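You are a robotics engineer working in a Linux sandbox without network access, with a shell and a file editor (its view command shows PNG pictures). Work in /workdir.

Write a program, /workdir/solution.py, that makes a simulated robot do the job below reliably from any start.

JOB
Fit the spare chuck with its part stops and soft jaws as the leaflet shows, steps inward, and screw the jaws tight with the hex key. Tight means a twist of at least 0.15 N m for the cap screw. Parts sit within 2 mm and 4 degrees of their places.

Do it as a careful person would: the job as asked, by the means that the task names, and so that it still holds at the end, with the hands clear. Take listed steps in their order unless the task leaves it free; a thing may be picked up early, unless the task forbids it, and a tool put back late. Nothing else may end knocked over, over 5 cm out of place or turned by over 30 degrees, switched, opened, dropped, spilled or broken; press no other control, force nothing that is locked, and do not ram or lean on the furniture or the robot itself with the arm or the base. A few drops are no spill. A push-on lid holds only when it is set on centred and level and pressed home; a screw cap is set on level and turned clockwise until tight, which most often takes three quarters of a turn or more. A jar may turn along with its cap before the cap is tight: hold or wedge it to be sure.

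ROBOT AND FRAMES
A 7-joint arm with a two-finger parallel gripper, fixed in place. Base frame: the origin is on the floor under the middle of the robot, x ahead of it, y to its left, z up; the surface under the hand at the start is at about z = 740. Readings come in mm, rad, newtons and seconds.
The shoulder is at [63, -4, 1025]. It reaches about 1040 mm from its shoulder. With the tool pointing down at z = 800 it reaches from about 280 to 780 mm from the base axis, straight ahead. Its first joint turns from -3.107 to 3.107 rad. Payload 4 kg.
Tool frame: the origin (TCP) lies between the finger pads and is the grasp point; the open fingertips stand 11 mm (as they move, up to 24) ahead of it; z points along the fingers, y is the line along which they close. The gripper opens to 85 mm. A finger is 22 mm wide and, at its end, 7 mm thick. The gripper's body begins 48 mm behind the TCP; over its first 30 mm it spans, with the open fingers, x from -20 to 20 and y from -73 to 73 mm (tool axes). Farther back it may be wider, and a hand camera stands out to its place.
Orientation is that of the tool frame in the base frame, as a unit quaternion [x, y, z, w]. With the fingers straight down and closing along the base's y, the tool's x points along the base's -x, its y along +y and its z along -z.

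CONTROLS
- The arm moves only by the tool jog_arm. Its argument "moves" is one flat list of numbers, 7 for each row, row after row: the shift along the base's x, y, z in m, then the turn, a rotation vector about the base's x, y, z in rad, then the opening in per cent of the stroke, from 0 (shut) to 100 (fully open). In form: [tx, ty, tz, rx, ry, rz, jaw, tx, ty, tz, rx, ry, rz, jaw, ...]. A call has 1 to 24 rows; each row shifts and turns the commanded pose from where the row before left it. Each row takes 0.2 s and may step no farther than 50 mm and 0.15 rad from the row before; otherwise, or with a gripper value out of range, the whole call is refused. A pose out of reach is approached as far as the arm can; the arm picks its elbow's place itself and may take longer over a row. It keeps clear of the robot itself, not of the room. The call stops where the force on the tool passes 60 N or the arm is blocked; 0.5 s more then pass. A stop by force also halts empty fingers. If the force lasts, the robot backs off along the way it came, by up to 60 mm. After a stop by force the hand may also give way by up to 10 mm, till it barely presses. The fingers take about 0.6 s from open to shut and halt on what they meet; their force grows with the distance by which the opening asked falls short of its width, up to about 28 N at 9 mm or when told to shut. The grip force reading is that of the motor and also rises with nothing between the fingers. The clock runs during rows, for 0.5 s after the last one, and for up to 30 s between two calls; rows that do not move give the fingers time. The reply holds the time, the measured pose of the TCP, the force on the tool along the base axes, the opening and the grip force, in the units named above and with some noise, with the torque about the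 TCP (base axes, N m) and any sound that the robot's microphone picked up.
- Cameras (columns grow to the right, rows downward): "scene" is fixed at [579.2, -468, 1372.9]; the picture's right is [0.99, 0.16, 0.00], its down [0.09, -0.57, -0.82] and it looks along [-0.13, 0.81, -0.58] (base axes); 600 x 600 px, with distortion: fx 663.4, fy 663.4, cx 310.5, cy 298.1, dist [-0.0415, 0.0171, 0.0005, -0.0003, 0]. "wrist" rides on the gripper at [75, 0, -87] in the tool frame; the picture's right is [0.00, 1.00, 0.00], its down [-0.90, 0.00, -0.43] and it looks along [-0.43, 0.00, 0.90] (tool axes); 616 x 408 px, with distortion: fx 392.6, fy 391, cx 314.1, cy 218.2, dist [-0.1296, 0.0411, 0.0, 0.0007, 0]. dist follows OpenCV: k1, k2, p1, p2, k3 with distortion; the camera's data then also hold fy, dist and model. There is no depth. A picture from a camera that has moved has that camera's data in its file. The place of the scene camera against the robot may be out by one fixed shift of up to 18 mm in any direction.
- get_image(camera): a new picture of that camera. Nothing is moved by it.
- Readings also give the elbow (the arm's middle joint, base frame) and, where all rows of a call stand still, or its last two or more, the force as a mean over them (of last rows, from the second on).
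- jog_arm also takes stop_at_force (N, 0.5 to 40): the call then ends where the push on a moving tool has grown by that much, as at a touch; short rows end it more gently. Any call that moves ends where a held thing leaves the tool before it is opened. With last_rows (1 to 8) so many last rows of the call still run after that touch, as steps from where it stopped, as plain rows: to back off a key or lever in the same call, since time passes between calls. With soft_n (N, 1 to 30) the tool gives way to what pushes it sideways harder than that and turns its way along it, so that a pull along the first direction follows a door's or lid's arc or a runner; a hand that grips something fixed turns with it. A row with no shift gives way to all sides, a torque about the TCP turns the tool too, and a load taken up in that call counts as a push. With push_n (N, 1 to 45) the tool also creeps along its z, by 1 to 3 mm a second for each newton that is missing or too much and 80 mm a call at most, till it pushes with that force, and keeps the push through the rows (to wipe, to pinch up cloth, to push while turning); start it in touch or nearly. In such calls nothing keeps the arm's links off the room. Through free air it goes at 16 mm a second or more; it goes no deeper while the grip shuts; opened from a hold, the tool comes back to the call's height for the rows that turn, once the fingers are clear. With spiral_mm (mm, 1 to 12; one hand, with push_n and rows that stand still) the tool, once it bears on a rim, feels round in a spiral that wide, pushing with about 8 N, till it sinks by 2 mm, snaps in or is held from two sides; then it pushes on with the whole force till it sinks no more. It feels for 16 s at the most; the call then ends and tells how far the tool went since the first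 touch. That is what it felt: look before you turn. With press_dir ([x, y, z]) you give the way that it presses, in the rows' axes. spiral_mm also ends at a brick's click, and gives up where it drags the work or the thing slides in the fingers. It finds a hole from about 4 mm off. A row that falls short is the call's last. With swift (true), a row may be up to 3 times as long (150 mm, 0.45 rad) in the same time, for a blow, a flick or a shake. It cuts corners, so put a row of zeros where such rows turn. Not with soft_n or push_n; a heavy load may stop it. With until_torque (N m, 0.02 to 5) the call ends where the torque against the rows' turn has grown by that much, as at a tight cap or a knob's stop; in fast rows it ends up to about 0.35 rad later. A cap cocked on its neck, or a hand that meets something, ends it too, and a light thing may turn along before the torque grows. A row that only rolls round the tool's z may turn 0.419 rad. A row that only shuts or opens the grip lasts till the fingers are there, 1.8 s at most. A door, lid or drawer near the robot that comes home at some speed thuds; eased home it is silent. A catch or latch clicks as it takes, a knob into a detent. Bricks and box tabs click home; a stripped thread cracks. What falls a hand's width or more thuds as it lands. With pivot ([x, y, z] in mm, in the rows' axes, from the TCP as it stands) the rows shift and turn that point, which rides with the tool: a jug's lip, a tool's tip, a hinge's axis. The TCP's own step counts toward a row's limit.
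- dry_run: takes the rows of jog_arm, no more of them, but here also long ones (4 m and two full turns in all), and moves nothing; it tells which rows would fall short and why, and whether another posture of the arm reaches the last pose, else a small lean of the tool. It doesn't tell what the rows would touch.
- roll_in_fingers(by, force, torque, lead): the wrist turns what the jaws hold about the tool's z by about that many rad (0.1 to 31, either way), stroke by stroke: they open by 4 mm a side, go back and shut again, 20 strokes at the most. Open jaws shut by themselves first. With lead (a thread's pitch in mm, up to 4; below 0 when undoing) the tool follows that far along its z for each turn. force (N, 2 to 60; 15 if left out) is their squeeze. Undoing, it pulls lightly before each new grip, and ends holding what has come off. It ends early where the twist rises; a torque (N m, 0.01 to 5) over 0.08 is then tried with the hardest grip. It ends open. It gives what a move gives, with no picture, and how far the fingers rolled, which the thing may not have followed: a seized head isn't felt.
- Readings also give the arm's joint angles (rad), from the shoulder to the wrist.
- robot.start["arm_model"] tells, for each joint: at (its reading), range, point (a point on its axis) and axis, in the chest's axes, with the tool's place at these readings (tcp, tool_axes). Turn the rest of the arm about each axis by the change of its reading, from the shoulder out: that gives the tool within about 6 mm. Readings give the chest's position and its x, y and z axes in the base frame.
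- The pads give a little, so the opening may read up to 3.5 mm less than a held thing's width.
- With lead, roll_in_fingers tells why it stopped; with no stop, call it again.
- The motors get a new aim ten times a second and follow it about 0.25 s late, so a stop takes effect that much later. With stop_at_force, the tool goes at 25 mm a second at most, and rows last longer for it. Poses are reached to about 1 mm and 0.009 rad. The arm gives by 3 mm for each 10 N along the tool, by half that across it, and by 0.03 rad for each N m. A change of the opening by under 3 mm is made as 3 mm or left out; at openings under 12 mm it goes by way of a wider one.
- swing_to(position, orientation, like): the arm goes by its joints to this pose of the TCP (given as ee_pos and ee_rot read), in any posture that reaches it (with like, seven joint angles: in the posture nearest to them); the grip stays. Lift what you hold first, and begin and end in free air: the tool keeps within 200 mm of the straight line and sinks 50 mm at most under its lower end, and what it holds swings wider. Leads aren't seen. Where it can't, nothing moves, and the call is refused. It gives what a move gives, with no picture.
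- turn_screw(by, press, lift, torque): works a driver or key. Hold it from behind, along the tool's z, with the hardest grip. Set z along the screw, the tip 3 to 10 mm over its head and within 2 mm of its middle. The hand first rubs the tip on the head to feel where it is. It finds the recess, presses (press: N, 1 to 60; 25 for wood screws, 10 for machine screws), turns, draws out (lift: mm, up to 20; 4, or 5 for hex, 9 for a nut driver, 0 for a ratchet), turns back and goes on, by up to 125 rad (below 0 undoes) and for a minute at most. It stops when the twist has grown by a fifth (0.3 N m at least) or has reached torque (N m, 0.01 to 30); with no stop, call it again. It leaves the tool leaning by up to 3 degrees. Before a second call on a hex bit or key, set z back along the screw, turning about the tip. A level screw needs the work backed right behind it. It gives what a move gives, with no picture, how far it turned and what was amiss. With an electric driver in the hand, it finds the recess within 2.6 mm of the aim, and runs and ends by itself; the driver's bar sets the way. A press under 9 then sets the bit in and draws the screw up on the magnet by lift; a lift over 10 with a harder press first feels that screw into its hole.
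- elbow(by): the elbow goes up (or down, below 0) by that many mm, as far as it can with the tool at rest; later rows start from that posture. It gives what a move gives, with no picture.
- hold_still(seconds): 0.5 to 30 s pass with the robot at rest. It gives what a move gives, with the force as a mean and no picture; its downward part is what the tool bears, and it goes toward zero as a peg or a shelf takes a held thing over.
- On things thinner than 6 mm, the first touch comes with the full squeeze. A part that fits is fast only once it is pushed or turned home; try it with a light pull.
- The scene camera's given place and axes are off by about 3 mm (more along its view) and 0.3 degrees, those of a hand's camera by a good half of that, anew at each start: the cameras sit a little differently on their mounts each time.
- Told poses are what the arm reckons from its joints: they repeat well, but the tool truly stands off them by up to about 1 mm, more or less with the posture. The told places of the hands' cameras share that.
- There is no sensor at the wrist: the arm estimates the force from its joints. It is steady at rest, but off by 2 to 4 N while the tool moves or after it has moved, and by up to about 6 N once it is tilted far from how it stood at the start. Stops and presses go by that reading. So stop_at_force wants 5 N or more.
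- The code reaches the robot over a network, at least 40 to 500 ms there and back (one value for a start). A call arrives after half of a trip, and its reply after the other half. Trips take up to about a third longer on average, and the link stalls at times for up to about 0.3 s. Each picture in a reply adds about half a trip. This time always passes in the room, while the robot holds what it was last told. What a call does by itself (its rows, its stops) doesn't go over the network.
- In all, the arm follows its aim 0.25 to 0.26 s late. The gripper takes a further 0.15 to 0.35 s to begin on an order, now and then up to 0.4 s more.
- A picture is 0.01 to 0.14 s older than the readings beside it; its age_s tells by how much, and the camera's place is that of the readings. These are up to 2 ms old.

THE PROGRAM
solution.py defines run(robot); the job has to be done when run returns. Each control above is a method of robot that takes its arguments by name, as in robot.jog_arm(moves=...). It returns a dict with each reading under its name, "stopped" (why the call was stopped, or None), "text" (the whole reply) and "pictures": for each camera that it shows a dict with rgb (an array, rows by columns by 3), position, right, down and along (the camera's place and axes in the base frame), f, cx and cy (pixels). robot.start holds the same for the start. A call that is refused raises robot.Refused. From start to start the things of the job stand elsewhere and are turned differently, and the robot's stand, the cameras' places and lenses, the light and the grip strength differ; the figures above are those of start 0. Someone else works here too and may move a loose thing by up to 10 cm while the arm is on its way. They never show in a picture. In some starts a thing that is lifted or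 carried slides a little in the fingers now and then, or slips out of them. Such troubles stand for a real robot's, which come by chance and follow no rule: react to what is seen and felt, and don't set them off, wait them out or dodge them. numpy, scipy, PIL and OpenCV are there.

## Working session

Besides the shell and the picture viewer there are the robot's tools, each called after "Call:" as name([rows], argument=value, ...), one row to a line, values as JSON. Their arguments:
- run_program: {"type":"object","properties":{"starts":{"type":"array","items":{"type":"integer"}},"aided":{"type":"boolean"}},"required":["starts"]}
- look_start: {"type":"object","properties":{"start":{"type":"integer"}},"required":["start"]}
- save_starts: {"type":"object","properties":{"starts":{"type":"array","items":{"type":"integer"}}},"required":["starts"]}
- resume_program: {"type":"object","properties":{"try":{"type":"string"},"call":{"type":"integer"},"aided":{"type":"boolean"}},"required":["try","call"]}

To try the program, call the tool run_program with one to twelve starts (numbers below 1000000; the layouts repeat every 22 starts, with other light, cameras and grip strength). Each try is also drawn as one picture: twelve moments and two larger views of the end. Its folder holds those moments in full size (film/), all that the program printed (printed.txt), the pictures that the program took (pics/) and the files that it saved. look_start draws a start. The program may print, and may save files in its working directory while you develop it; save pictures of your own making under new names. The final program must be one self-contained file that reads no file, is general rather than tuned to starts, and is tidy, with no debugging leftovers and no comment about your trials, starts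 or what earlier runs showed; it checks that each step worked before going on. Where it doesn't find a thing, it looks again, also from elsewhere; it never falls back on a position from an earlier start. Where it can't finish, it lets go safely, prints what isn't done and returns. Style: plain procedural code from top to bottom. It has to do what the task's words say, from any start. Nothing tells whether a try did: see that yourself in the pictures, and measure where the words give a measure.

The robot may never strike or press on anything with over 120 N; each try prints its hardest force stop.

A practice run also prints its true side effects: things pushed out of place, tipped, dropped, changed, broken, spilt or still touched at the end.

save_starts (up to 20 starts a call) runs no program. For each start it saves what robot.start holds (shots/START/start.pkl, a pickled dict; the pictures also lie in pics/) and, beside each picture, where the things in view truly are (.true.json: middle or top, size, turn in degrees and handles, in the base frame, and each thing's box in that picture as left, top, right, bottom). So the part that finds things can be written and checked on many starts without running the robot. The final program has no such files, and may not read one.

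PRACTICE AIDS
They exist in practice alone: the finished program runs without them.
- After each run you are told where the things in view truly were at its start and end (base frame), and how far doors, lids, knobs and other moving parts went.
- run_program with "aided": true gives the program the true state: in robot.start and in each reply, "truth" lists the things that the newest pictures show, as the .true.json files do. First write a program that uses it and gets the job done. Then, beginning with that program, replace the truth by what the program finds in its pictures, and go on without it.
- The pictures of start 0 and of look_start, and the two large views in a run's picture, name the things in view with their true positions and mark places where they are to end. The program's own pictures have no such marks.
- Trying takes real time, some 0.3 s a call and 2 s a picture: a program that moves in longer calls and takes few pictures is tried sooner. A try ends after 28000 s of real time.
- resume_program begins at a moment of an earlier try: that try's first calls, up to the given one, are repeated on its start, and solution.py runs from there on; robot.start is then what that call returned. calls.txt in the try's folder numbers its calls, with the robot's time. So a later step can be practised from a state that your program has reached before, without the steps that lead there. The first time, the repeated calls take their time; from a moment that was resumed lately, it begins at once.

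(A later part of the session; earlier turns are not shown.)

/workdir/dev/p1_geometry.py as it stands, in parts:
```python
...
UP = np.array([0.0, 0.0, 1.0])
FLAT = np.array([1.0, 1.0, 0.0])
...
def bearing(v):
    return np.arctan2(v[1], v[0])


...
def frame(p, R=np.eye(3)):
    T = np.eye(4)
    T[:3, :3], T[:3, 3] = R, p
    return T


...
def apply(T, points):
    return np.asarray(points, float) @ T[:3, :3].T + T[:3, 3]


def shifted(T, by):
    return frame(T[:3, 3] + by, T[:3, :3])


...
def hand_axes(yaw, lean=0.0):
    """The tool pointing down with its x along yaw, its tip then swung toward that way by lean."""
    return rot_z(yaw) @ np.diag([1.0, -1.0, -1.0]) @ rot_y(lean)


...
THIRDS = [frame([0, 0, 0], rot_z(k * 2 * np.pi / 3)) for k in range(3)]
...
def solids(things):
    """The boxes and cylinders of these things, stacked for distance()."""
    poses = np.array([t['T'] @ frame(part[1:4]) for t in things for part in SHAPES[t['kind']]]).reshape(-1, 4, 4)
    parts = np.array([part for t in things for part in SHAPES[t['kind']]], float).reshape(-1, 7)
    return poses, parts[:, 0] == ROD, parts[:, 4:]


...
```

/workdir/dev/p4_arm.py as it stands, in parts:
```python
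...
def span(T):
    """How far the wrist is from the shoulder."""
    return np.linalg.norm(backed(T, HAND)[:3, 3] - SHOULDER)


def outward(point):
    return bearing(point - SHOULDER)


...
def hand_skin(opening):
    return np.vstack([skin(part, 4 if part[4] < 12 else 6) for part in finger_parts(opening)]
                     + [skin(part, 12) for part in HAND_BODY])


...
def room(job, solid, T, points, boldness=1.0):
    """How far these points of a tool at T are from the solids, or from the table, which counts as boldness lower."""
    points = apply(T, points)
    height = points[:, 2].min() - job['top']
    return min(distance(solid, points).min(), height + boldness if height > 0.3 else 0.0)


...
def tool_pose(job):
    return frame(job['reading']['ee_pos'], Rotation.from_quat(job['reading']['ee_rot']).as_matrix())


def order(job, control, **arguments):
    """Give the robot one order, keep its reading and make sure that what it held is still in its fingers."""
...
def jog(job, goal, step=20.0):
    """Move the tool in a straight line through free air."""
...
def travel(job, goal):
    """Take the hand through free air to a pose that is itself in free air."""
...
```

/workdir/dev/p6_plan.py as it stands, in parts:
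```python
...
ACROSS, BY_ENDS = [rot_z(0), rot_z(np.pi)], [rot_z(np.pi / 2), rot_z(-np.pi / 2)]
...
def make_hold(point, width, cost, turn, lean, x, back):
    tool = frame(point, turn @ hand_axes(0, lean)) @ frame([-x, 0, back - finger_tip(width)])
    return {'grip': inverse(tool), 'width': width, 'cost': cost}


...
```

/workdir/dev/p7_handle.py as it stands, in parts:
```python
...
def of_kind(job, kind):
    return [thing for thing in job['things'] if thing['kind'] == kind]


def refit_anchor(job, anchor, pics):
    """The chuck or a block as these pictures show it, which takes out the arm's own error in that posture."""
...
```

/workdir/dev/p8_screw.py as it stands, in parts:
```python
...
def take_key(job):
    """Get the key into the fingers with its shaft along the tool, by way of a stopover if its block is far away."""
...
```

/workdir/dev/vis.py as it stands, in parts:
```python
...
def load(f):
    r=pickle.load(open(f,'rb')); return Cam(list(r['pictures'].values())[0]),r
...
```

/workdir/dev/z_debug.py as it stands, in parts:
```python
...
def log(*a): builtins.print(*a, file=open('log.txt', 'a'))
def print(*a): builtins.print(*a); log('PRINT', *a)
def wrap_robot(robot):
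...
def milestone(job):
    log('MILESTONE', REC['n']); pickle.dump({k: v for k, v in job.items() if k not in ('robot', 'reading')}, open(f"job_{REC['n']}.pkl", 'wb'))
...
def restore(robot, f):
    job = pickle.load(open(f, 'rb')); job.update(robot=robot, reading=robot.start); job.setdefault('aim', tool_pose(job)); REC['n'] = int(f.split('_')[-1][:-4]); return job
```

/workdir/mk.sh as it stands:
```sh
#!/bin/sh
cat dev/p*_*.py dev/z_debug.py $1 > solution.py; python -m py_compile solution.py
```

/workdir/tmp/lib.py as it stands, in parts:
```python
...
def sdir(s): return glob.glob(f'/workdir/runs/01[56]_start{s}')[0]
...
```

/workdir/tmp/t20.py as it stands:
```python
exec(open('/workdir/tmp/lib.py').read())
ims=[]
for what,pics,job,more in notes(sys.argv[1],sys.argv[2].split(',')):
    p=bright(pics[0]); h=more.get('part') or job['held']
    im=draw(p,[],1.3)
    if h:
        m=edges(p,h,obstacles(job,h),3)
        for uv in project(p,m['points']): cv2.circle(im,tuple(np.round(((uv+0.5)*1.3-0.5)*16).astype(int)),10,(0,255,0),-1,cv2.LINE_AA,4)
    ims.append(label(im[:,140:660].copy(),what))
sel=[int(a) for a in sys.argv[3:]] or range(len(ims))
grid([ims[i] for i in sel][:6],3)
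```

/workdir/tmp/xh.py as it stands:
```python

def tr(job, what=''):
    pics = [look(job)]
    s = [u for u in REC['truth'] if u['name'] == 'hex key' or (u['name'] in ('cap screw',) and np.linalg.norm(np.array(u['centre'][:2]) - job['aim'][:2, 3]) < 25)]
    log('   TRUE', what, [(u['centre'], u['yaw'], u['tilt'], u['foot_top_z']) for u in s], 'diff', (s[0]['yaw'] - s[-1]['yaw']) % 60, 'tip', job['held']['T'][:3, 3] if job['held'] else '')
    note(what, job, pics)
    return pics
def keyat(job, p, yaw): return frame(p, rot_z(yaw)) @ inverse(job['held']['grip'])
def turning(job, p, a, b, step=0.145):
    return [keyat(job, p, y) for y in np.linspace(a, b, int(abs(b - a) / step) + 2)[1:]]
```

Call:
resume_program(try="017_start5", call=295, aided=true)

```text
start 5: the program ran to its end; ended at 763 s after 107 calls; force stops 0; side effects: ck key is still touched; picture: runs/020_start5/film.png
truly, at the start (base frame, mm): part stop middle [416.0, 528.0, 760.0], turned 23.0 degrees; soft jaw middle [663.0, 474.0, 755.0], turned -128.0 degrees; part stop middle [436.0, 312.0, 760.0], turned 67.0 degrees; soft jaw middle [466.0, 579.0, 755.0], turned 175.0 degrees; part stop middle [481.0, 352.0, 760.0], turned -94.0 degrees; soft jaw middle [673.0, 374.0, 755.0], turned -141.0 degrees; cap screw middle [439.0, -44.0, 745.0], turned 166.0 degrees; cap screw middle [539.0, -35.0, 767.0], turned -53.0 degrees; cap screw middle [586.0, -159.0, 745.0], turned -175.0 degrees; screw block middle [524.0, 8.0, 753.0], turned -71.0 degrees; hex key middle [704.0, 20.0, 793.0], turned -120.0 degrees; key block middle [704.0, 20.0, 763.0], turned -120.0 degrees
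truly, at the end (base frame, mm): part stop middle [627.0, 169.0, 808.0], turned 8.0 degrees; soft jaw middle [584.0, 154.0, 822.0], turned -120.0 degrees; part stop middle [575.0, 200.0, 808.0], turned -66.0 degrees; soft jaw middle [663.0, 199.0, 822.0], turned 0.0 degrees; part stop middle [627.0, 230.0, 808.0], turned 117.0 degrees; soft jaw middle [584.0, 245.0, 822.0], turned 120.0 degrees; cap screw middle [662.0, 200.0, 826.0], turned 103.0 degrees; cap screw middle [584.0, 155.0, 818.0], turned 61.0 degrees; cap screw middle [584.0, 245.0, 826.0], turned 178.0 degrees; hex key middle [584.0, 155.0, 883.0], turned 23.0 degrees; screw block middle [524.0, 8.0, 753.0], turned -71.0 degrees; key block middle [704.0, 20.0, 763.0], turned -120.0 degrees; stop block middle [520.0, 450.0, 751.0], turned -90.0 degrees; leaflet middle [957.0, 264.0, 873.0], turned -87.0 degrees
Traceback (most recent call last):
  File "solution.py", line 1414, in run
    jog(job, keyat(job, head + 10 * UP, yaw))
    ~~~^^^^^^^^^^^^^^^^^^^^^^^^^^^^^^^^^^^^^^
  File "solution.py", line 806, in jog
    stopped = follow(job, line(job['aim'], goal, step) + [goal])
  File "solution.py", line 788, in follow
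    stopped = order(job, 'jog_arm', moves=np.ravel(rows).tolist(), **options)
  File "solution.py", line 777, in order
    raise RuntimeError(f"the {held['kind']} slipped")
RuntimeError: the key slipped
```

```bash
cd /workdir; grep -v picture runs/020_start5/log.txt | sed -e 's/stopped in row/ROW/; s/the force on the tool changed.*/force/; s/jog_arm .*rows.//' | cut -c1-200 | tail -n +14; cat runs/020_start5/printed.txt
```

```text
   TRUE lifted from block [([703.0, 19.0, 838.0], -121.0, 0, [790.0, 886.0])] diff 0.0 tip [703.09  21.58 790.34]
#311 t568.3 swing_to {'position': [578.16, 155.32, 950.16]} -> [578.8, 155.4, 949.8] w15.5 F[0.2, 1.3, -1.5] T[-0.27, -0.03, -0.05] q[0.07, 0.67, -0.41, 1.27, 0.26, 1.26, 2.51] 
(np.float64(0.2849761126585779), array([ 0.08,  0.65, -0.38,  1.29,  0.24,  1.25,  2.52])) [[ 1.    0.    0.   -6.33]
 [ 0.   -1.    0.    0.  ]
 [ 0.    0.   -1.   83.1 ]
 [ 0.    0.    0.    1.  ]]
   TRUE high [([584.0, 155.0, 826.0], -176.0, 0, [804.0, 847.0]), ([586.0, 154.0, 914.0], -9.0, 1, [867.0, 962.0])] diff 13.0 tip [584.49 154.46 866.65]
  anchor chuck [ 0.09 -0.07 -0.05] 0.63 0.4
#314 t571.2 } -> [578.4, 155.3, 934.6] w15.5 F[-0.6, 0.0, -2.0] T[-0.08, -0.21, -0.06] q[0.07, 0.68, -0.41, 1.3, 0.26, 1.22, 2.5] 
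   TRUE hover [([584.0, 155.0, 826.0], -176.0, 0, [804.0, 847.0]), ([585.0, 154.0, 899.0], -9.0, 0, [851.0, 946.0])] diff 13.0 tip [584.09 154.26 851.15]
#317 t574.9 , 'stop_at_force': 6} -> [577.8, 154.8, 930.6] w15.5 F[-0.4, 0.8, -1.4] T[-0.18, -0.15, -0.13] q[0.08, 0.68, -0.38, 1.31, 0.25, 1.2, 2.51] {'stopped': "ROW 6: force
   TRUE touch [([584.0, 155.0, 826.0], -176.0, 0, [804.0, 847.0]), ([585.0, 154.0, 895.0], -9.0, 0, [847.0, 942.0])] diff 13.0 tip [583.49 153.96 847.45]
#320 t582.4 , 'push_n': 6, 'until_torque': 0.5} -> [590.9, 152.0, 929.0] w15.5 F[-0.7, 1.3, 6.1] T[-0.43, -0.12, -0.18] q[0.51, 0.68, 0.42, 1.31, -0.28, 1.21, -0.51] 
#321 t588.2 , 'push_n': 6, 'until_torque': 0.5} -> [577.2, 155.9, 928.6] w15.5 F[-3.9, 1.8, 4.3] T[-0.11, 0.16, -0.07] q[0.82, 0.83, 1.06, 1.35, -0.71, 1.38, -3.05] 
   TRUE stroke [([584.0, 155.0, 825.0], -143.0, 0, [803.0, 846.0]), ([584.0, 155.0, 893.0], -9.0, 0, [845.0, 940.0])] diff 46.0 tip [582.73 154.92 845.44]
#324 t591.1 } -> [577.9, 155.1, 935.0] w15.5 F[-0.9, 1.9, -0.6] T[-0.32, -0.17, -0.13] q[0.82, 0.82, 1.07, 1.35, -0.71, 1.38, -3.06] 
#325 t592.2 } -> [578.1, 155.3, 939.7] w15.5 F[-0.8, 1.0, -0.7] T[-0.19, -0.19, -0.08] q[0.83, 0.83, 1.1, 1.34, -0.73, 1.41, -3.05] 
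#326 t598.5 , 'swift': True} -> [579.1, 155.7, 939.5] w15.5 F[-1.8, 1.7, -1.7] T[-0.22, -0.44, -0.07] q[-0.27, 1.05, -1.41, 1.27, 1.02, 1.59, 2.01] 
MILESTONE 326
#327 t599.7 } -> [578.7, 155.3, 933.9] w15.5 F[-2.6, 0.3, -1.3] T[-0.02, -0.5, 0.06] q[-0.27, 1.05, -1.4, 1.29, 1.02, 1.57, 2.01] 
   TRUE hover [([584.0, 155.0, 825.0], -143.0, 0, [803.0, 846.0]), ([586.0, 154.0, 898.0], -9.0, 0, [850.0, 946.0])] diff 46.0 tip [584.33 154.01 850.77]
#330 t603.3 , 'stop_at_force': 6} -> [578.4, 155.3, 929.2] w15.5 F[-1.9, 0.1, -0.7] T[-0.08, -0.3, 0.06] q[-0.27, 1.05, -1.39, 1.3, 1.02, 1.56, 2.0] {'stopped': "ROW 6: force
   TRUE touch [([584.0, 155.0, 825.0], -143.0, 0, [803.0, 846.0]), ([585.0, 154.0, 894.0], -9.0, 0, [846.0, 941.0])] diff 46.0 tip [584.13 154.11 846.07]
#333 t611.0 , 'push_n': 6, 'until_torque': 0.5} -> [589.2, 152.1, 928.7] w15.5 F[-1.9, 1.9, 3.5] T[-0.46, -0.17, -0.16] q[-0.01, 0.73, -0.55, 1.28, 0.39, 1.23, -1.0] 
#334 t616.4 , 'push_n': 6, 'until_torque': 0.5} -> [578.6, 155.8, 928.3] w15.5 F[-2.7, 1.0, 6.6] T[-0.3, -0.35, -0.03] q[0.8, 0.81, 1.01, 1.35, -0.68, 1.35, -3.08] 
   TRUE stroke [([584.0, 155.0, 824.0], -120.0, 0, [802.0, 845.0]), ([586.0, 155.0, 893.0], -9.0, 0, [845.0, 940.0])] diff 9.0 tip [584.54 155.06 845.17]
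#337 t619.2 } -> [578.5, 155.5, 935.5] w15.5 F[-2.2, 1.9, -2.2] T[-0.35, -0.46, -0.05] q[0.82, 0.82, 1.06, 1.34, -0.71, 1.38, -3.07] 
#338 t620.4 } -> [578.2, 155.1, 940.0] w15.5 F[-1.4, 2.3, -2.0] T[-0.36, -0.26, 0.01] q[0.82, 0.82, 1.09, 1.33, -0.71, 1.4, -3.06] 
#339 t626.6 , 'swift': True} -> [578.6, 154.6, 940.5] w15.5 F[-0.3, 2.3, -3.6] T[-0.37, -0.17, -0.13] q[-0.24, 0.94, -1.21, 1.28, 0.86, 1.47, 2.1] 
MILESTONE 339
#340 t627.8 } -> [578.4, 155.0, 933.8] w15.5 F[-0.9, 2.5, -2.5] T[-0.44, -0.17, -0.12] q[-0.24, 0.95, -1.2, 1.29, 0.86, 1.46, 2.1] 
   TRUE hover [([584.0, 155.0, 824.0], -120.0, 0, [802.0, 845.0]), ([585.0, 154.0, 898.0], -9.0, 0, [850.0, 946.0])] diff 9.0 tip [584.13 153.85 850.87]
#343 t631.6 , 'stop_at_force': 6} -> [577.6, 155.2, 928.3] w15.5 F[-1.3, 2.4, -2.0] T[-0.36, -0.16, -0.04] q[-0.24, 0.95, -1.2, 1.3, 0.87, 1.44, 2.1] {'stopped': "ROW 7: force
   TRUE touch [([584.0, 155.0, 824.0], -120.0, 0, [802.0, 845.0]), ([585.0, 154.0, 893.0], -9.0, 0, [845.0, 940.0])] diff 9.0 tip [583.42 153.78 845.17]
#346 t639.3 , 'push_n': 6, 'until_torque': 0.5} -> [589.6, 152.2, 927.7] w15.5 F[-0.2, 1.2, 6.9] T[-0.29, 0.06, -0.16] q[0.1, 0.69, -0.33, 1.29, 0.22, 1.19, -0.88] 
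#347 t644.4 , 'push_n': 6, 'until_torque': 0.5} -> [578.7, 155.3, 927.2] w15.5 F[-1.9, 1.4, 4.9] T[-0.07, -0.18, -0.03] q[0.8, 0.81, 1.0, 1.35, -0.67, 1.35, -3.08] 
   TRUE stroke [([584.0, 155.0, 822.0], -98.0, 0, [801.0, 844.0]), ([585.0, 154.0, 891.0], -9.0, 0, [844.0, 939.0])] diff 31.0 tip [584.48 154.19 844.09]
#350 t647.2 } -> [577.8, 155.2, 934.7] w15.5 F[-1.0, -0.1, -2.2] T[-0.06, -0.31, -0.04] q[0.82, 0.81, 1.05, 1.35, -0.7, 1.38, -3.06] 
#351 t648.4 } -> [578.8, 154.9, 940.0] w15.5 F[-1.5, -0.2, -1.6] T[0.0, -0.31, -0.08] q[0.82, 0.82, 1.08, 1.34, -0.71, 1.4, -3.06] 
#352 t654.7 , 'swift': True} -> [578.6, 153.5, 940.5] w15.5 F[-2.0, 1.9, -2.2] T[-0.29, -0.33, 0.0] q[-0.24, 0.94, -1.21, 1.27, 0.85, 1.48, 2.11] 
MILESTONE 352
#353 t655.8 } -> [578.1, 154.4, 934.5] w15.5 F[-1.2, 1.9, -1.7] T[-0.27, -0.2, 0.03] q[-0.24, 0.94, -1.2, 1.29, 0.86, 1.46, 2.11] 
   TRUE hover [([584.0, 155.0, 822.0], -98.0, 0, [801.0, 844.0]), ([585.0, 153.0, 898.0], -9.0, 0, [851.0, 946.0])] diff 31.0 tip [583.69 153.59 851.25]
#356 t659.5 , 'stop_at_force': 6} -> [578.4, 155.1, 927.3] w15.5 F[-1.2, 2.3, 0.2] T[-0.21, -0.14, 0.13] q[-0.24, 0.95, -1.19, 1.3, 0.86, 1.44, 2.1] {'stopped': "ROW 6: force
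   TRUE touch [([584.0, 155.0, 822.0], -98.0, 0, [801.0, 844.0]), ([585.0, 154.0, 891.0], -9.0, 0, [844.0, 939.0])] diff 31.0 tip [583.99 154.19 844.15]
#359 t667.0 , 'push_n': 6, 'until_torque': 0.5} -> [589.8, 152.3, 926.4] w15.5 F[-0.4, 1.3, 6.3] T[-0.24, 0.14, -0.09] q[0.1, 0.69, -0.32, 1.29, 0.22, 1.19, -0.87] 
#360 t672.1 , 'push_n': 6, 'until_torque': 0.5} -> [578.4, 155.7, 926.1] w15.5 F[-1.5, 1.9, 6.6] T[-0.23, 0.05, 0.02] q[0.8, 0.81, 1.01, 1.35, -0.68, 1.35, -3.08] 
   TRUE stroke [([584.0, 155.0, 821.0], -78.0, 0, [800.0, 843.0]), ([585.0, 154.0, 890.0], -9.0, 0, [842.0, 938.0])] diff 51.0 tip [584.32 154.74 842.98]
#363 t675.1 } -> [578.5, 154.9, 934.7] w15.5 F[0.2, 1.7, -1.4] T[-0.33, 0.07, -0.02] q[0.82, 0.82, 1.08, 1.34, -0.72, 1.39, -3.06] 
#364 t676.2 } -> [578.5, 155.0, 940.3] w15.5 F[-0.4, 2.3, -1.6] T[-0.36, -0.11, -0.03] q[0.82, 0.82, 1.08, 1.33, -0.71, 1.4, -3.06] 
#365 t682.5 , 'swift': True} -> [578.4, 155.0, 940.3] w15.5 F[0.3, 0.1, -1.2] T[0.05, -0.04, 0.0] q[-0.24, 0.94, -1.21, 1.28, 0.86, 1.47, 2.11] 
MILESTONE 365
#366 t683.7 } -> [577.7, 154.7, 933.9] w15.5 F[0.8, 0.4, -0.8] T[0.08, 0.09, -0.04] q[-0.24, 0.95, -1.2, 1.29, 0.86, 1.46, 2.11] 
   TRUE hover [([584.0, 155.0, 821.0], -78.0, 0, [800.0, 843.0]), ([584.0, 154.0, 898.0], -9.0, 0, [851.0, 946.0])] diff 51.0 tip [583.19 154.   850.75]
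#369 t687.7 , 'stop_at_force': 6} -> [578.2, 155.3, 926.0] w15.5 F[0.0, -0.3, -0.2] T[0.13, -0.09, -0.05] q[-0.24, 0.96, -1.2, 1.3, 0.87, 1.44, 2.1] {'stopped': "ROW 7: force
   TRUE touch [([584.0, 155.0, 821.0], -78.0, 0, [800.0, 843.0]), ([585.0, 154.0, 890.0], -9.0, 0, [843.0, 938.0])] diff 51.0 tip [583.63 154.42 842.84]
#372 t695.2 , 'push_n': 6, 'until_torque': 0.5} -> [590.2, 151.7, 924.4] w15.5 F[-0.4, -0.1, 5.2] T[-0.04, -0.25, -0.1] q[0.1, 0.69, -0.32, 1.3, 0.22, 1.17, -0.88] 
#373 t700.2 , 'push_n': 6, 'until_torque': 0.5} -> [577.4, 156.1, 920.8] w15.5 F[-0.8, 1.2, -0.3] T[-0.03, -0.39, -0.08] q[0.8, 0.82, 1.0, 1.36, -0.68, 1.34, -3.08] 
   TRUE stroke [([584.0, 155.0, 820.0], -42.0, 0, [799.0, 842.0]), ([584.0, 155.0, 884.0], -9.0, 0, [837.0, 932.0])] diff 27.0 tip [582.94 155.06 837.14]
#376 t703.1 } -> [578.0, 154.3, 934.4] w15.5 F[-0.5, -0.2, -1.4] T[0.04, -0.2, -0.08] q[0.81, 0.82, 1.07, 1.34, -0.71, 1.39, -3.06] 
#377 t704.3 } -> [578.3, 155.9, 939.9] w15.5 F[-0.6, -0.7, -1.4] T[0.12, -0.21, -0.15] q[0.82, 0.82, 1.07, 1.33, -0.7, 1.4, -3.07] 
#378 t710.4 , 'swift': True} -> [578.2, 155.6, 939.5] w15.5 F[-0.7, 1.0, -1.4] T[-0.1, -0.16, 0.04] q[-0.27, 1.06, -1.44, 1.28, 1.05, 1.6, 2.0] 
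MILESTONE 378
#379 t711.6 } -> [578.3, 156.0, 934.7] w15.5 F[-1.7, 1.3, -1.3] T[-0.2, -0.29, 0.01] q[-0.27, 1.07, -1.44, 1.29, 1.05, 1.59, 2.0] 
   TRUE hover [([584.0, 155.0, 820.0], -42.0, 0, [799.0, 842.0]), ([585.0, 155.0, 899.0], -9.0, 0, [851.0, 946.0])] diff 27.0 tip [584.23 155.08 851.68]
#382 t715.8 , 'stop_at_force': 6} -> [577.6, 156.1, 924.4] w15.5 F[-0.9, -0.2, -1.0] T[-0.01, -0.18, -0.03] q[-0.27, 1.08, -1.42, 1.31, 1.06, 1.57, 1.99] {'stopped': "ROW 9: force
   TRUE touch [([584.0, 155.0, 820.0], -42.0, 0, [799.0, 842.0]), ([585.0, 155.0, 889.0], -9.0, 0, [841.0, 936.0])] diff 27.0 tip [583.61 155.21 841.38]
#385 t723.6 , 'push_n': 6, 'until_torque': 0.5} -> [590.2, 151.6, 923.1] w15.5 F[-2.0, -2.1, 6.5] T[-0.21, -0.32, -0.17] q[-0.03, 0.74, -0.6, 1.3, 0.42, 1.21, -1.02] 
#386 t729.8 , 'push_n': 6, 'until_torque': 0.5} -> [577.6, 156.4, 923.1] w15.5 F[-2.2, 1.2, 4.1] T[-0.07, 0.05, -0.12] q[0.8, 0.81, 1.01, 1.36, -0.68, 1.34, -3.09] 
   TRUE stroke [([584.0, 155.0, 819.0], -26.0, 0, [797.0, 840.0]), ([584.0, 155.0, 887.0], -9.0, 0, [839.0, 934.0])] diff 43.0 tip [583.23 155.04 839.87]
#389 t732.8 } -> [577.8, 155.5, 935.6] w15.5 F[-0.8, 0.7, -0.9] T[-0.03, -0.31, -0.08] q[0.83, 0.82, 1.08, 1.34, -0.71, 1.39, -3.06] 
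#390 t734.0 } -> [578.6, 155.7, 940.1] w15.5 F[-1.8, 0.8, -1.3] T[-0.15, -0.28, -0.16] q[0.82, 0.81, 1.07, 1.34, -0.71, 1.4, -3.06] 
#391 t740.4 , 'swift': True} -> [578.3, 154.9, 940.2] w15.5 F[-0.2, 0.4, -0.1] T[-0.05, -0.05, 0.02] q[-0.24, 0.94, -1.22, 1.28, 0.86, 1.47, 2.1] 
MILESTONE 391
#392 t741.6 } -> [578.1, 155.3, 934.2] w15.5 F[-1.2, 1.4, -0.3] T[-0.06, -0.21, 0.03] q[-0.24, 0.95, -1.21, 1.29, 0.87, 1.46, 2.1] 
   TRUE hover [([584.0, 155.0, 819.0], -26.0, 0, [797.0, 840.0]), ([585.0, 154.0, 898.0], -9.0, 0, [851.0, 946.0])] diff 43.0 tip [584.   154.02 851.18]
#395 t745.8 , 'stop_at_force': 6} -> [578.0, 155.6, 924.0] w15.5 F[-2.1, -0.5, 0.1] T[0.13, -0.19, 0.03] q[-0.24, 0.96, -1.2, 1.31, 0.87, 1.44, 2.09] {'stopped': "ROW 9: force
   TRUE touch [([584.0, 155.0, 819.0], -26.0, 0, [797.0, 840.0]), ([585.0, 155.0, 888.0], -9.0, 0, [840.0, 935.0])] diff 43.0 tip [583.9  154.32 840.88]
#398 t753.3 , 'push_n': 6, 'until_torque': 0.5} -> [590.5, 152.1, 918.7] w15.5 F[1.8, 1.7, -0.7] T[-0.39, -0.3, -0.05] q[0.1, 0.7, -0.32, 1.3, 0.23, 1.18, -0.89] 
#399 t755.7 , 'push_n': 6, 'until_torque': 0.5} -> [587.7, 149.1, 918.5] w15.5 F[0.0, 0.8, -0.5] T[-0.05, -0.32, -0.09] q[0.18, 0.67, -0.17, 1.32, 0.12, 1.15, -1.38] {'stopped': 'ROW 5: the torque gre
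   TRUE stroke [([584.0, 155.0, 818.0], 156.0, 0, [797.0, 840.0]), ([584.0, 155.0, 883.0], 122.0, 0, [835.0, 930.0])] diff 34.0 tip [585.02 154.14 835.36]
#402 t763.0 } -> [579.7, 153.3, 919.3] w28.8 F[5.8, -7.1, -27.2] T[0.04, -0.38, 2.57] q[0.81, 0.84, 1.04, 1.34, -0.7, 1.37, -2.99] 
PRINT Traceback (most recent call last):
  File "solution.py", line 1414, in run
    jog(job, keyat(job, head + 10 * UP, yaw))
    ~~~^^^^^^^^^^^^^^^^^^^^^^^^^^^^^^^^^^^^^^
  File "solution.py", line 806, in jog
    stopped = follow(job, line(job['aim'], goal, step) + [goal])
  File "solution.py", line 788, in follow
    stopped = order(job, 'jog_arm', moves=np.ravel(rows).tolist(), **options)
  File "solution.py", line 777, in order
    raise RuntimeError(f"the {held['kind']} slipped")
RuntimeError: the key slipped

Traceback (most recent call last):
  File "solution.py", line 1414, in run
    jog(job, keyat(job, head + 10 * UP, yaw))
    ~~~^^^^^^^^^^^^^^^^^^^^^^^^^^^^^^^^^^^^^^
  File "solution.py", line 806, in jog
    stopped = follow(job, line(job['aim'], goal, step) + [goal])
  File "solution.py", line 788, in follow
    stopped = order(job, 'jog_arm', moves=np.ravel(rows).tolist(), **options)
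  File "solution.py", line 777, in order
    raise RuntimeError(f"the {held['kind']} slipped")
RuntimeError: the key slipped
```

```bash
cd /workdir; grep -i heard runs/020_start5/log.txt | cut -c1-50; echo 0 > tmp/variant; cat >> tmp/xh.py <<'E'
def variant():
    v = int(open('/workdir/tmp/variant').read()); open('/workdir/tmp/variant', 'w').write(str(v + 1)); log('VARIANT', v); return v
E
cat > tmp/x3.py <<'E'
def run(robot):
    global driving_holds
    robot = wrap_robot(robot)
    job = restore(robot, '/workdir/runs/017_start5/job_295.pkl')
    v = variant()
    driving_holds = (lambda: [make_hold((0, 0, 87), 70, 0, turn, 0, 0, 22) for turn in BY_ENDS]) if v == 0 else (lambda: [make_hold((0, 0, 87), 16, 0, turn, 0, 0, 29) for turn in ACROSS])
    try:
        take_key(job)
        key = job['held']
        tr(job, 'lifted from block')
        milestone(job)
        for screw in of_kind(job, 'screw')[:2]:
            head = apply(screw['T'], [0, 0, 43])
            for k in range(8):
                yaw = outward(head) + 1.0 + bearing(key['grip'][:3, 0])
                travel(job, keyat(job, head * FLAT + 867 * UP, yaw))
                pics = tr(job, 'high')
                aim = head + (refit_anchor(job, job['chuck'], pics)['T'][:3, 3] - job['chuck']['T'][:3, 3]) * FLAT
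                jog(job, keyat(job, aim + 4 * UP, yaw))
                stopped = order(job, 'turn_screw', by=125, press=10, lift=5, torque=0.6)
                job['aim'] = tool_pose(job)
                tr(job, 'after')
                head[2] -= job['reading'].get('turned', 0) * 0.2
                jog(job, shifted(job['aim'], 22 * UP), 5)
                if stopped and 'twist' in stopped: break
    except Exception: print(traceback.format_exc())
E
./mk.sh "tmp/xh.py tmp/x3.py"
```

```text
(no output)
```

Call:
resume_program(try="017_start5", call=295, aided=true)

```text
start 5: the program ran to its end; ended at 1112 s after 79 calls; force stops 0; side effects: ck key is still touched; picture: runs/021_start5/film.png
truly, at the start (base frame, mm): part stop middle [416.0, 528.0, 760.0], turned 23.0 degrees; soft jaw middle [663.0, 474.0, 755.0], turned -128.0 degrees; part stop middle [436.0, 312.0, 760.0], turned 67.0 degrees; soft jaw middle [466.0, 579.0, 755.0], turned 175.0 degrees; part stop middle [481.0, 352.0, 760.0], turned -94.0 degrees; soft jaw middle [673.0, 374.0, 755.0], turned -141.0 degrees; cap screw middle [439.0, -44.0, 745.0], turned 166.0 degrees; cap screw middle [539.0, -35.0, 767.0], turned -53.0 degrees; cap screw middle [586.0, -159.0, 745.0], turned -175.0 degrees; screw block middle [524.0, 8.0, 753.0], turned -71.0 degrees; hex key middle [704.0, 20.0, 793.0], turned -120.0 degrees; key block middle [704.0, 20.0, 763.0], turned -120.0 degrees
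truly, at the end (base frame, mm): part stop middle [627.0, 169.0, 808.0], turned 8.0 degrees; soft jaw middle [584.0, 154.0, 822.0], turned -120.0 degrees; part stop middle [575.0, 200.0, 808.0], turned -66.0 degrees; soft jaw middle [663.0, 199.0, 822.0], turned 0.0 degrees; part stop middle [627.0, 230.0, 808.0], turned 117.0 degrees; soft jaw middle [584.0, 246.0, 822.0], turned 120.0 degrees; cap screw middle [662.0, 200.0, 818.0], turned 67.0 degrees; cap screw middle [584.0, 155.0, 826.0], turned -176.0 degrees; cap screw middle [584.0, 245.0, 818.0], turned 147.0 degrees; hex key middle [584.0, 245.0, 904.0], turned 174.0 degrees; stop block middle [520.0, 450.0, 751.0], turned -90.0 degrees; screw block middle [524.0, 8.0, 753.0], turned -71.0 degrees; key block middle [704.0, 20.0, 763.0], turned -120.0 degrees; leaflet middle [957.0, 264.0, 873.0], turned -87.0 degrees
```

Call:
resume_program(try="017_start5", call=295, aided=true)

```text
start 5: the program ran to its end; ended at 1826 s after 162 calls; force stops 0; side effects: ck key is still touched; picture: runs/022_start5/film.png
truly, at the start (base frame, mm): part stop middle [416.0, 528.0, 760.0], turned 23.0 degrees; soft jaw middle [663.0, 474.0, 755.0], turned -128.0 degrees; part stop middle [436.0, 312.0, 760.0], turned 67.0 degrees; soft jaw middle [466.0, 579.0, 755.0], turned 175.0 degrees; part stop middle [481.0, 352.0, 760.0], turned -94.0 degrees; soft jaw middle [673.0, 374.0, 755.0], turned -141.0 degrees; cap screw middle [439.0, -44.0, 745.0], turned 166.0 degrees; cap screw middle [539.0, -35.0, 767.0], turned -53.0 degrees; cap screw middle [586.0, -159.0, 745.0], turned -175.0 degrees; screw block middle [524.0, 8.0, 753.0], turned -71.0 degrees; hex key middle [704.0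, 20.0, 793.0], turned -120.0 degrees; key block middle [704.0, 20.0, 763.0], turned -120.0 degrees
truly, at the end (base frame, mm): part stop middle [627.0, 169.0, 808.0], turned 8.0 degrees; soft jaw middle [584.0, 154.0, 822.0], turned -120.0 degrees; part stop middle [575.0, 200.0, 808.0], turned -66.0 degrees; soft jaw middle [663.0, 199.0, 822.0], turned -1.0 degrees; part stop middle [627.0, 230.0, 808.0], turned 117.0 degrees; soft jaw middle [584.0, 245.0, 822.0], turned 120.0 degrees; cap screw middle [662.0, 200.0, 819.0], turned -107.0 degrees; cap screw middle [584.0, 155.0, 826.0], turned -176.0 degrees; cap screw middle [584.0, 245.0, 823.0], turned -18.0 degrees; hex key middle [585.0, 238.0, 913.0], turned 13.0 degrees; stop block middle [520.0, 450.0, 751.0], turned -90.0 degrees; screw block middle [524.0, 8.0, 753.0], turned -71.0 degrees; key block middle [704.0, 20.0, 763.0], turned -120.0 degrees; leaflet middle [957.0, 264.0, 873.0], turned -87.0 degrees
```

```bash
cd /workdir; for r in 021 022; do grep -E "VARI|turn_screw|TRUE (after|high)|PRINT|Error" runs/${r}_start5/log.txt | sed -e "s/{'by.*0.6}//; s/F\[.*q\[[^]]*\]//" | cut -c1-200; done
```

```text
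VARIANT 0
   TRUE high [([662.0, 200.0, 826.0], 103.0, 0, [804.0, 847.0]), ([663.0, 200.0, 914.0], 166.0, 1, [866.0, 962.0])] diff 57.0 tip [662.84 199.36 866.93]
#315 t643.7 turn_screw  -> [661.1, 200.3, 932.0] w69.8  {'turned': 13.509}
   TRUE after [([662.0, 200.0, 823.0], -34.0, 0, [801.0, 844.0]), ([661.0, 200.0, 897.0], 138.0, 1, [850.0, 945.0])] diff 8.0 tip [661.45 199.62 849.83]
   TRUE high [([662.0, 200.0, 823.0], -34.0, 0, [801.0, 844.0]), ([663.0, 200.0, 914.0], 166.0, 1, [867.0, 962.0])] diff 40.0 tip [662.67 199.66 867.13]
#323 t701.8 turn_screw  -> [661.6, 200.7, 929.1] w69.8  {'turned': 6.301}
   TRUE after [([662.0, 200.0, 821.0], 133.0, 0, [800.0, 843.0]), ([662.0, 201.0, 894.0], 131.0, 0, [847.0, 942.0])] diff 2.0 tip [662.27 200.67 847.13]
   TRUE high [([662.0, 200.0, 821.0], 133.0, 0, [800.0, 843.0]), ([662.0, 200.0, 915.0], 166.0, 1, [867.0, 962.0])] diff 27.0 tip [662.03 199.46 867.33]
#331 t779.6 turn_screw  -> [661.0, 199.7, 924.1] w69.8  {'turned': 3.334}
   TRUE after [([662.0, 200.0, 820.0], 102.0, 0, [798.0, 841.0]), ([662.0, 200.0, 890.0], 133.0, 0, [842.0, 937.0])] diff 29.0 tip [662.04 199.51 842.33]
   TRUE high [([662.0, 200.0, 820.0], 102.0, 0, [798.0, 841.0]), ([662.0, 200.0, 914.0], 166.0, 1, [867.0, 962.0])] diff 56.0 tip [662.6  199.63 867.04]
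#339 t834.4 turn_screw  -> [662.2, 199.6, 917.2] w69.8  {'stopped': 'the twist has grown', 'turned': 5.149}
   TRUE after [([662.0, 200.0, 818.0], 67.0, 0, [797.0, 840.0]), ([662.0, 200.0, 883.0], -83.0, 0, [835.0, 930.0])] diff 30.0 tip [662.12 199.96 835.23]
   TRUE high [([584.0, 245.0, 826.0], 178.0, 0, [804.0, 847.0]), ([584.0, 245.0, 914.0], 173.0, 1, [867.0, 962.0])] diff 5.0 tip [584.25 244.49 867.04]
#347 t910.9 turn_screw  -> [584.0, 244.3, 929.8] w69.5  {'turned': 3.857}
   TRUE after [([584.0, 245.0, 824.0], 40.0, 0, [803.0, 846.0]), ([584.0, 245.0, 895.0], 128.0, 0, [847.0, 943.0])] diff 32.0 tip [584.45 244.78 847.73]
   TRUE high [([584.0, 245.0, 824.0], 40.0, 0, [803.0, 846.0]), ([584.0, 245.0, 915.0], 172.0, 1, [867.0, 962.0])] diff 48.0 tip [584.12 244.5  867.43]
#355 t974.1 turn_screw  -> [582.2, 244.0, 930.6] w69.5  {'turned': 7.173}
   TRUE after [([584.0, 245.0, 822.0], -169.0, 0, [801.0, 844.0]), ([582.0, 244.0, 896.0], 129.0, 0, [848.0, 943.0])] diff 2.0 tip [582.45 244.26 848.33]
   TRUE high [([584.0, 245.0, 822.0], -169.0, 0, [801.0, 844.0]), ([584.0, 245.0, 914.0], 173.0, 1, [867.0, 962.0])] diff 18.0 tip [584.42 244.5  866.63]
#363 t1050.8 turn_screw  -> [582.4, 244.1, 928.6] w69.5  {'turned': 7.697}
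   TRUE after [([584.0, 245.0, 820.0], -168.0, 0, [798.0, 841.0]), ([582.0, 244.0, 894.0], 129.0, 0, [846.0, 941.0])] diff 3.0 tip [582.7  244.43 846.33]
   TRUE high [([584.0, 245.0, 820.0], -168.0, 0, [798.0, 841.0]), ([584.0, 245.0, 914.0], 173.0, 1, [867.0, 962.0])] diff 19.0 tip [584.02 244.52 867.13]
#371 t1108.0 turn_screw  -> [584.1, 244.8, 917.3] w69.5  {'stopped': 'the twist has grown', 'turned': 2.304}
   TRUE after [([584.0, 245.0, 818.0], 147.0, 0, [797.0, 840.0]), ([584.0, 245.0, 883.0], 174.0, 0, [835.0, 930.0])] diff 33.0 tip [584.54 245.04 835.33]
VARIANT 1
   TRUE high [([662.0, 200.0, 826.0], 103.0, 0, [804.0, 847.0]), ([663.0, 199.0, 914.0], -105.0, 1, [866.0, 962.0])] diff 28.0 tip [662.51 200.3  866.73]
#315 t623.5 turn_screw  -> [658.1, 198.4, 935.3] w15.5  {'turned': 1.047}
   TRUE after [([662.0, 200.0, 825.0], -62.0, 0, [804.0, 847.0]), ([659.0, 198.0, 901.0], 45.0, 2, [852.0, 949.0])] diff 13.0 tip [658.31 195.44 853.18]
   TRUE high [([662.0, 200.0, 825.0], -62.0, 0, [804.0, 847.0]), ([663.0, 198.0, 915.0], -105.0, 1, [867.0, 963.0])] diff 43.0 tip [662.78 199.77 867.03]
#323 t714.7 turn_screw  -> [658.8, 199.6, 935.0] w15.5  {'turned': 1.065}
   TRUE after [([662.0, 200.0, 825.0], 132.0, 0, [803.0, 846.0]), ([660.0, 199.0, 900.0], 45.0, 2, [851.0, 949.0])] diff 27.0 tip [657.5  196.01 852.42]
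   TRUE high [([662.0, 200.0, 825.0], 132.0, 0, [803.0, 846.0]), ([662.0, 199.0, 914.0], -105.0, 1, [866.0, 962.0])] diff 57.0 tip [662.11 200.07 866.83]
#331 t796.0 turn_screw  -> [658.0, 193.8, 929.8] w15.5  {'stopped': 'the bit has found no recess', 'turned': 0.0}
   TRUE after [([662.0, 200.0, 825.0], 88.0, 0, [803.0, 846.0]), ([658.0, 194.0, 894.0], 6.0, 3, [845.0, 944.0])] diff 22.0 tip [652.99 192.55 846.99]
   TRUE high [([662.0, 200.0, 825.0], 88.0, 0, [803.0, 846.0]), ([662.0, 198.0, 914.0], -104.0, 1, [866.0, 962.0])] diff 12.0 tip [662.38 200.1  866.73]
#341 t866.6 turn_screw  -> [656.3, 184.9, 925.4] w15.5  {'stopped': 'it turns freely and follows no thread', 'turned': 10.053}
   TRUE after [([662.0, 200.0, 824.0], -13.0, 0, [803.0, 846.0]), ([656.0, 186.0, 889.0], 47.0, 2, [841.0, 938.0])] diff 0.0 tip [652.96 183.66 842.11]
   TRUE high [([662.0, 200.0, 824.0], -13.0, 0, [803.0, 846.0]), ([662.0, 198.0, 914.0], -104.0, 1, [866.0, 962.0])] diff 31.0 tip [662.08 199.67 866.93]
#349 t956.7 turn_screw  -> [663.8, 199.6, 928.2] w15.5  {'turned': 4.904}
   TRUE after [([662.0, 200.0, 823.0], -37.0, 0, [801.0, 844.0]), ([664.0, 200.0, 892.0], 56.0, 2, [843.0, 941.0])] diff 27.0 tip [660.7  197.61 845.02]
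   TRUE high [([662.0, 200.0, 823.0], -37.0, 0, [801.0, 844.0]), ([662.0, 198.0, 914.0], -105.0, 1, [866.0, 962.0])] diff 8.0 tip [662.11 199.74 866.93]
#357 t1023.8 turn_screw  -> [661.5, 199.6, 923.1] w15.5  {'turned': 8.255}
   TRUE after [([662.0, 200.0, 821.0], 67.0, 0, [799.0, 842.0]), ([662.0, 200.0, 891.0], 41.0, 1, [843.0, 939.0])] diff 26.0 tip [659.04 197.49 843.67]
   TRUE high [([662.0, 200.0, 821.0], 67.0, 0, [799.0, 842.0]), ([662.0, 198.0, 914.0], -105.0, 1, [866.0, 963.0])] diff 52.0 tip [662.08 199.97 867.13]
#366 t1106.8 turn_screw  -> [660.8, 199.7, 924.2] w15.5  {'turned': 4.538}
   TRUE after [([662.0, 200.0, 819.0], 21.0, 0, [798.0, 841.0]), ([662.0, 201.0, 889.0], 54.0, 1, [841.0, 937.0])] diff 27.0 tip [659.79 197.85 841.65]
   TRUE high [([662.0, 200.0, 819.0], 21.0, 0, [798.0, 841.0]), ([662.0, 198.0, 914.0], -105.0, 1, [866.0, 962.0])] diff 6.0 tip [662.38 199.57 866.63]
#374 t1187.6 turn_screw  -> [658.4, 194.8, 923.6] w15.5  {'stopped': 'the bit has found no recess', 'turned': 0.0}
   TRUE after [([662.0, 200.0, 819.0], -107.0, 0, [797.0, 840.0]), ([659.0, 194.0, 888.0], -15.0, 1, [840.0, 936.0])] diff 28.0 tip [655.61 195.46 840.67]
   TRUE high [([584.0, 245.0, 826.0], 178.0, 0, [804.0, 847.0]), ([584.0, 243.0, 914.0], -97.0, 1, [866.0, 962.0])] diff 35.0 tip [584.55 244.93 866.83]
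#384 t1266.8 turn_screw  -> [583.3, 240.8, 930.4] w15.5  {'stopped': 'the bit has found no recess', 'turned': 0.0}
   TRUE after [([584.0, 245.0, 826.0], 82.0, 0, [804.0, 847.0]), ([584.0, 240.0, 895.0], -8.0, 1, [846.0, 943.0])] diff 30.0 tip [580.19 241.31 847.49]
   TRUE high [([584.0, 245.0, 826.0], 82.0, 0, [804.0, 847.0]), ([584.0, 243.0, 914.0], -98.0, 1, [866.0, 962.0])] diff 0.0 tip [584.75 245.12 866.73]
#394 t1346.5 turn_screw  -> [579.5, 240.3, 930.2] w15.5  {'stopped': 'the bit has found no recess', 'turned': 0.0}
   TRUE after [([584.0, 245.0, 825.0], -42.0, 0, [804.0, 847.0]), ([580.0, 240.0, 894.0], -5.0, 2, [846.0, 943.0])] diff 23.0 tip [576.05 241.   847.31]
   TRUE high [([584.0, 245.0, 825.0], -42.0, 0, [804.0, 847.0]), ([584.0, 243.0, 914.0], -97.0, 1, [866.0, 962.0])] diff 55.0 tip [584.34 245.28 867.13]
#404 t1426.2 turn_screw  -> [579.4, 241.3, 929.6] w15.5  {'stopped': 'the bit has found no recess', 'turned': 0.0}
   TRUE after [([584.0, 245.0, 825.0], -163.0, 0, [803.0, 846.0]), ([580.0, 241.0, 894.0], -5.0, 2, [845.0, 942.0])] diff 22.0 tip [575.41 241.79 846.72]
   TRUE high [([584.0, 245.0, 825.0], -163.0, 0, [803.0, 846.0]), ([584.0, 243.0, 914.0], -97.0, 1, [866.0, 962.0])] diff 54.0 tip [584.95 244.93 866.93]
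#414 t1506.0 turn_screw  -> [581.0, 239.8, 929.4] w15.5  {'stopped': 'the bit has found no recess', 'turned': 0.0}
   TRUE after [([584.0, 245.0, 824.0], 78.0, 0, [803.0, 846.0]), ([582.0, 240.0, 893.0], -11.0, 2, [845.0, 942.0])] diff 29.0 tip [576.83 240.83 846.54]
   TRUE high [([584.0, 245.0, 824.0], 78.0, 0, [803.0, 846.0]), ([584.0, 243.0, 914.0], -97.0, 1, [866.0, 962.0])] diff 55.0 tip [584.08 245.3  867.33]
#424 t1585.7 turn_screw  -> [581.3, 239.8, 928.9] w15.5  {'stopped': 'the bit has found no recess', 'turned': 0.0}
   TRUE after [([584.0, 245.0, 824.0], -40.0, 0, [802.0, 845.0]), ([582.0, 240.0, 893.0], -10.0, 2, [844.0, 942.0])] diff 30.0 tip [577.27 240.48 846.03]
   TRUE high [([584.0, 245.0, 824.0], -40.0, 0, [802.0, 845.0]), ([583.0, 243.0, 914.0], -97.0, 1, [866.0, 962.0])] diff 57.0 tip [583.67 245.37 866.63]
#434 t1664.8 turn_screw  -> [583.0, 243.0, 928.6] w15.5  {'stopped': 'the bit has found no recess', 'turned': 0.0}
   TRUE after [([584.0, 245.0, 824.0], -154.0, 0, [802.0, 845.0]), ([582.0, 243.0, 893.0], -160.0, 2, [844.0, 941.0])] diff 6.0 tip [587.02 244.76 845.64]
   TRUE high [([584.0, 245.0, 824.0], -154.0, 0, [802.0, 845.0]), ([584.0, 243.0, 914.0], -98.0, 1, [866.0, 962.0])] diff 4.0 tip [584.38 245.6  866.93]
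#444 t1742.5 turn_screw  -> [578.5, 241.7, 928.0] w15.5  {'stopped': 'the bit has found no recess', 'turned': 0.0}
   TRUE after [([584.0, 245.0, 823.0], 78.0, 0, [802.0, 845.0]), ([579.0, 242.0, 892.0], -5.0, 2, [844.0, 941.0])] diff 23.0 tip [574.78 242.25 845.11]
   TRUE high [([584.0, 245.0, 823.0], 78.0, 0, [802.0, 845.0]), ([584.0, 242.0, 914.0], -98.0, 1, [866.0, 962.0])] diff 56.0 tip [584.13 244.88 866.93]
#454 t1822.2 turn_screw  -> [584.1, 238.1, 927.9] w15.5  {'stopped': 'the bit has found no recess', 'turned': 0.0}
   TRUE after [([584.0, 245.0, 823.0], -18.0, 0, [801.0, 844.0]), ([585.0, 238.0, 892.0], 13.0, 1, [844.0, 940.0])] diff 29.0 tip [580.92 237.26 844.99]
```

```bash
cd /workdir; ls runs/015_start1; sed -n 1,14p tmp/t13.py | cut -c1-220; cat > tmp/t22.py <<'E'
exec(open('/workdir/tmp/lib.py').read())
for s in range(22):
    job=pickle.load(open(sorted(glob.glob(sdir(s)+'/job*.pkl'))[-1],'rb'))
    c=job['things'][0]['T']; o=[]
    for th in THIRDS:
        p=apply(c@th,[52.1,0,46])
        sp=[span(frame(p+(75+h)*UP,hand_axes(0))) for h in (0,8,25)]
        gap=min(room(job,solids([t for t in job['things'] if t['kind'] in('leaflet','wall')]),frame(p+63*UP,hand_axes(y)),hand_skin(70)) for y in np.arange(12)*np.pi/6)
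        o.append(f"{np.round(sp)} gap {gap:.0f}")
    print(s,c[:3,3],round(np.degrees(bearing(c[:3,0]))),o)
E
OMP_NUM_THREADS=1 python tmp/t22.py; OMP_NUM_THREADS=1 python tmp/t20.py runs/021_start5 take,high,after 0 1 2 3 9 11
```

```text
calls.txt
film
film.png
job.pkl
log.txt
pics
printed.txt
record.pkl
solution.py
exec(open('/workdir/tmp/lib.py').read())
SEATS={'stop':(-35.06,-13,13,0),'jaw':(52.3,6,3.5,0),'screw':(52.3,3,20,14)}
def desc(m):
    g=m['hold']['grip']; o=f"{m['part']['kind']:5s} r{np.linalg.norm((m['part']['T'][:3,3]-SHOULDER)[:2]):.0f} cost {m['cost']:.1f} w{m['hold']['width']} hc{m['hold']['cost']}"
    for e in ('take','put'):
        T=m[e]['T']; o+=f" | {e} c{m[e]['cost']:.1f} lean {np.degrees(np.arccos(-T[2,2])):.0f} open {m[e]['opening']} span {span(T):.0f}"
    return o+' -> '+(m['seat']['anchor']['kind'] if m['seat'] else 'hand')
for s in map(int,sys.argv[1:]):
    job=pickle.load(open(sdir(s)+'/job.pkl','rb')); t0=time.process_time(); print('start',s)
    job['things'].append({'kind':'wall','T':job['chuck']['T']@frame([330,0,-61])})
    for kind,(r,z,depth,drop) in SEATS.items():
        seats=[make_seat(job['chuck'],job['chuck']['T']@th@frame([r,0,z]),depth,job['chuck']['T']@th@frame([r,0,z+drop])) for th in THIRDS]
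        parts=[t for t in job['things'] if t['kind']==kind]
        for _ in range(6):
0 [572.6  289.61 801.09] 45 ['[672. 674. 680.] gap 40', '[590. 593. 599.] gap 40', '[614. 616. 623.] gap 40']
1 [714.09  78.31 800.79] 45 ['[730. 732. 738.] gap 40', '[645. 647. 653.] gap 40', '[699. 702. 707.] gap 40']
2 [ 431.39 -431.59  800.55] -45 ['[655. 657. 663.] gap 40', '[580. 583. 589.] gap 40', '[586. 589. 595.] gap 40']
3 [360.31 431.69 801.35] 45 ['[613. 616. 622.] gap 40', '[551. 554. 561.] gap 40', '[535. 539. 546.] gap 40']
4 [502.27 289.39 801.4 ] 45 ['[615. 618. 624.] gap 40', '[537. 540. 547.] gap 40', '[555. 558. 564.] gap 40']
5 [610.18 199.6  801.05] 0 ['[667. 670. 675.] gap 40', '[614. 617. 623.] gap 40', '[584. 587. 593.] gap 40']
6 [660.28   0.01 800.93] 0 ['[684. 687. 692.] gap 40', '[612. 615. 621.] gap 40', '[612. 615. 621.] gap 40']
7 [610.39 150.57 801.54] 0 ['[655. 657. 663.] gap 40', '[597. 599. 606.] gap 40', '[574. 577. 583.] gap 40']
8 [430.78 361.17 800.19] 45 ['[606. 608. 615.] gap 40', '[534. 537. 544.] gap 40', '[535. 539. 545.] gap 40']
9 [459.96 149.44 801.05] 0 ['[519. 522. 529.] gap 40', '[469. 473. 481.] gap 40', '[440. 444. 452.] gap 40']
10 [360.19 501.9  801.16] 45 ['[668. 671. 676.] gap 40', '[609. 612. 618.] gap 40', '[587. 590. 597.] gap 40']
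11 [659.48 199.75 800.74] 0 ['[712. 714. 720.] gap 40', '[657. 659. 665.] gap 40', '[629. 631. 637.] gap 40']
12 [ 538.01 -325.58  801.  ] -45 ['[663. 665. 671.] gap 40', '[600. 603. 609.] gap 40', '[584. 586. 593.] gap 40']
13 [660.23 149.59 800.96] 0 ['[700. 703. 708.] gap 40', '[641. 643. 649.] gap 40', '[619. 622. 628.] gap 40']
14 [660.1   -0.18 801.28] 0 ['[684. 687. 692.] gap 40', '[612. 615. 621.] gap 40', '[612. 615. 621.] gap 40']
15 [299.62 609.78 800.76] 90 ['[734. 736. 741.] gap 40', '[649. 652. 657.] gap 40', '[681. 684. 689.] gap 40']
16 [660.19  -0.73 800.87] 0 ['[684. 687. 692.] gap 40', '[612. 615. 621.] gap 40', '[612. 615. 621.] gap 40']
17 [431.34 431.34 801.01] 45 ['[655. 657. 663.] gap 40', '[586. 589. 595.] gap 40', '[580. 582. 589.] gap 40']
18 [660.02 151.01 802.06] 0 ['[701. 703. 709.] gap 40', '[641. 644. 650.] gap 40', '[620. 622. 628.] gap 40']
19 [660.36  98.47 801.78] 0 ['[692. 694. 700.] gap 40', '[627. 630. 636.] gap 40', '[613. 616. 622.] gap 40']
20 [660.15 150.19 800.84] 0 ['[700. 703. 708.] gap 40', '[641. 643. 649.] gap 40', '[619. 622. 628.] gap 40']
21 [660.25  49.48 800.99] 0 ['[686. 688. 694.] gap 40', '[618. 620. 626.] gap 40', '[610. 613. 619.] gap 40']
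```

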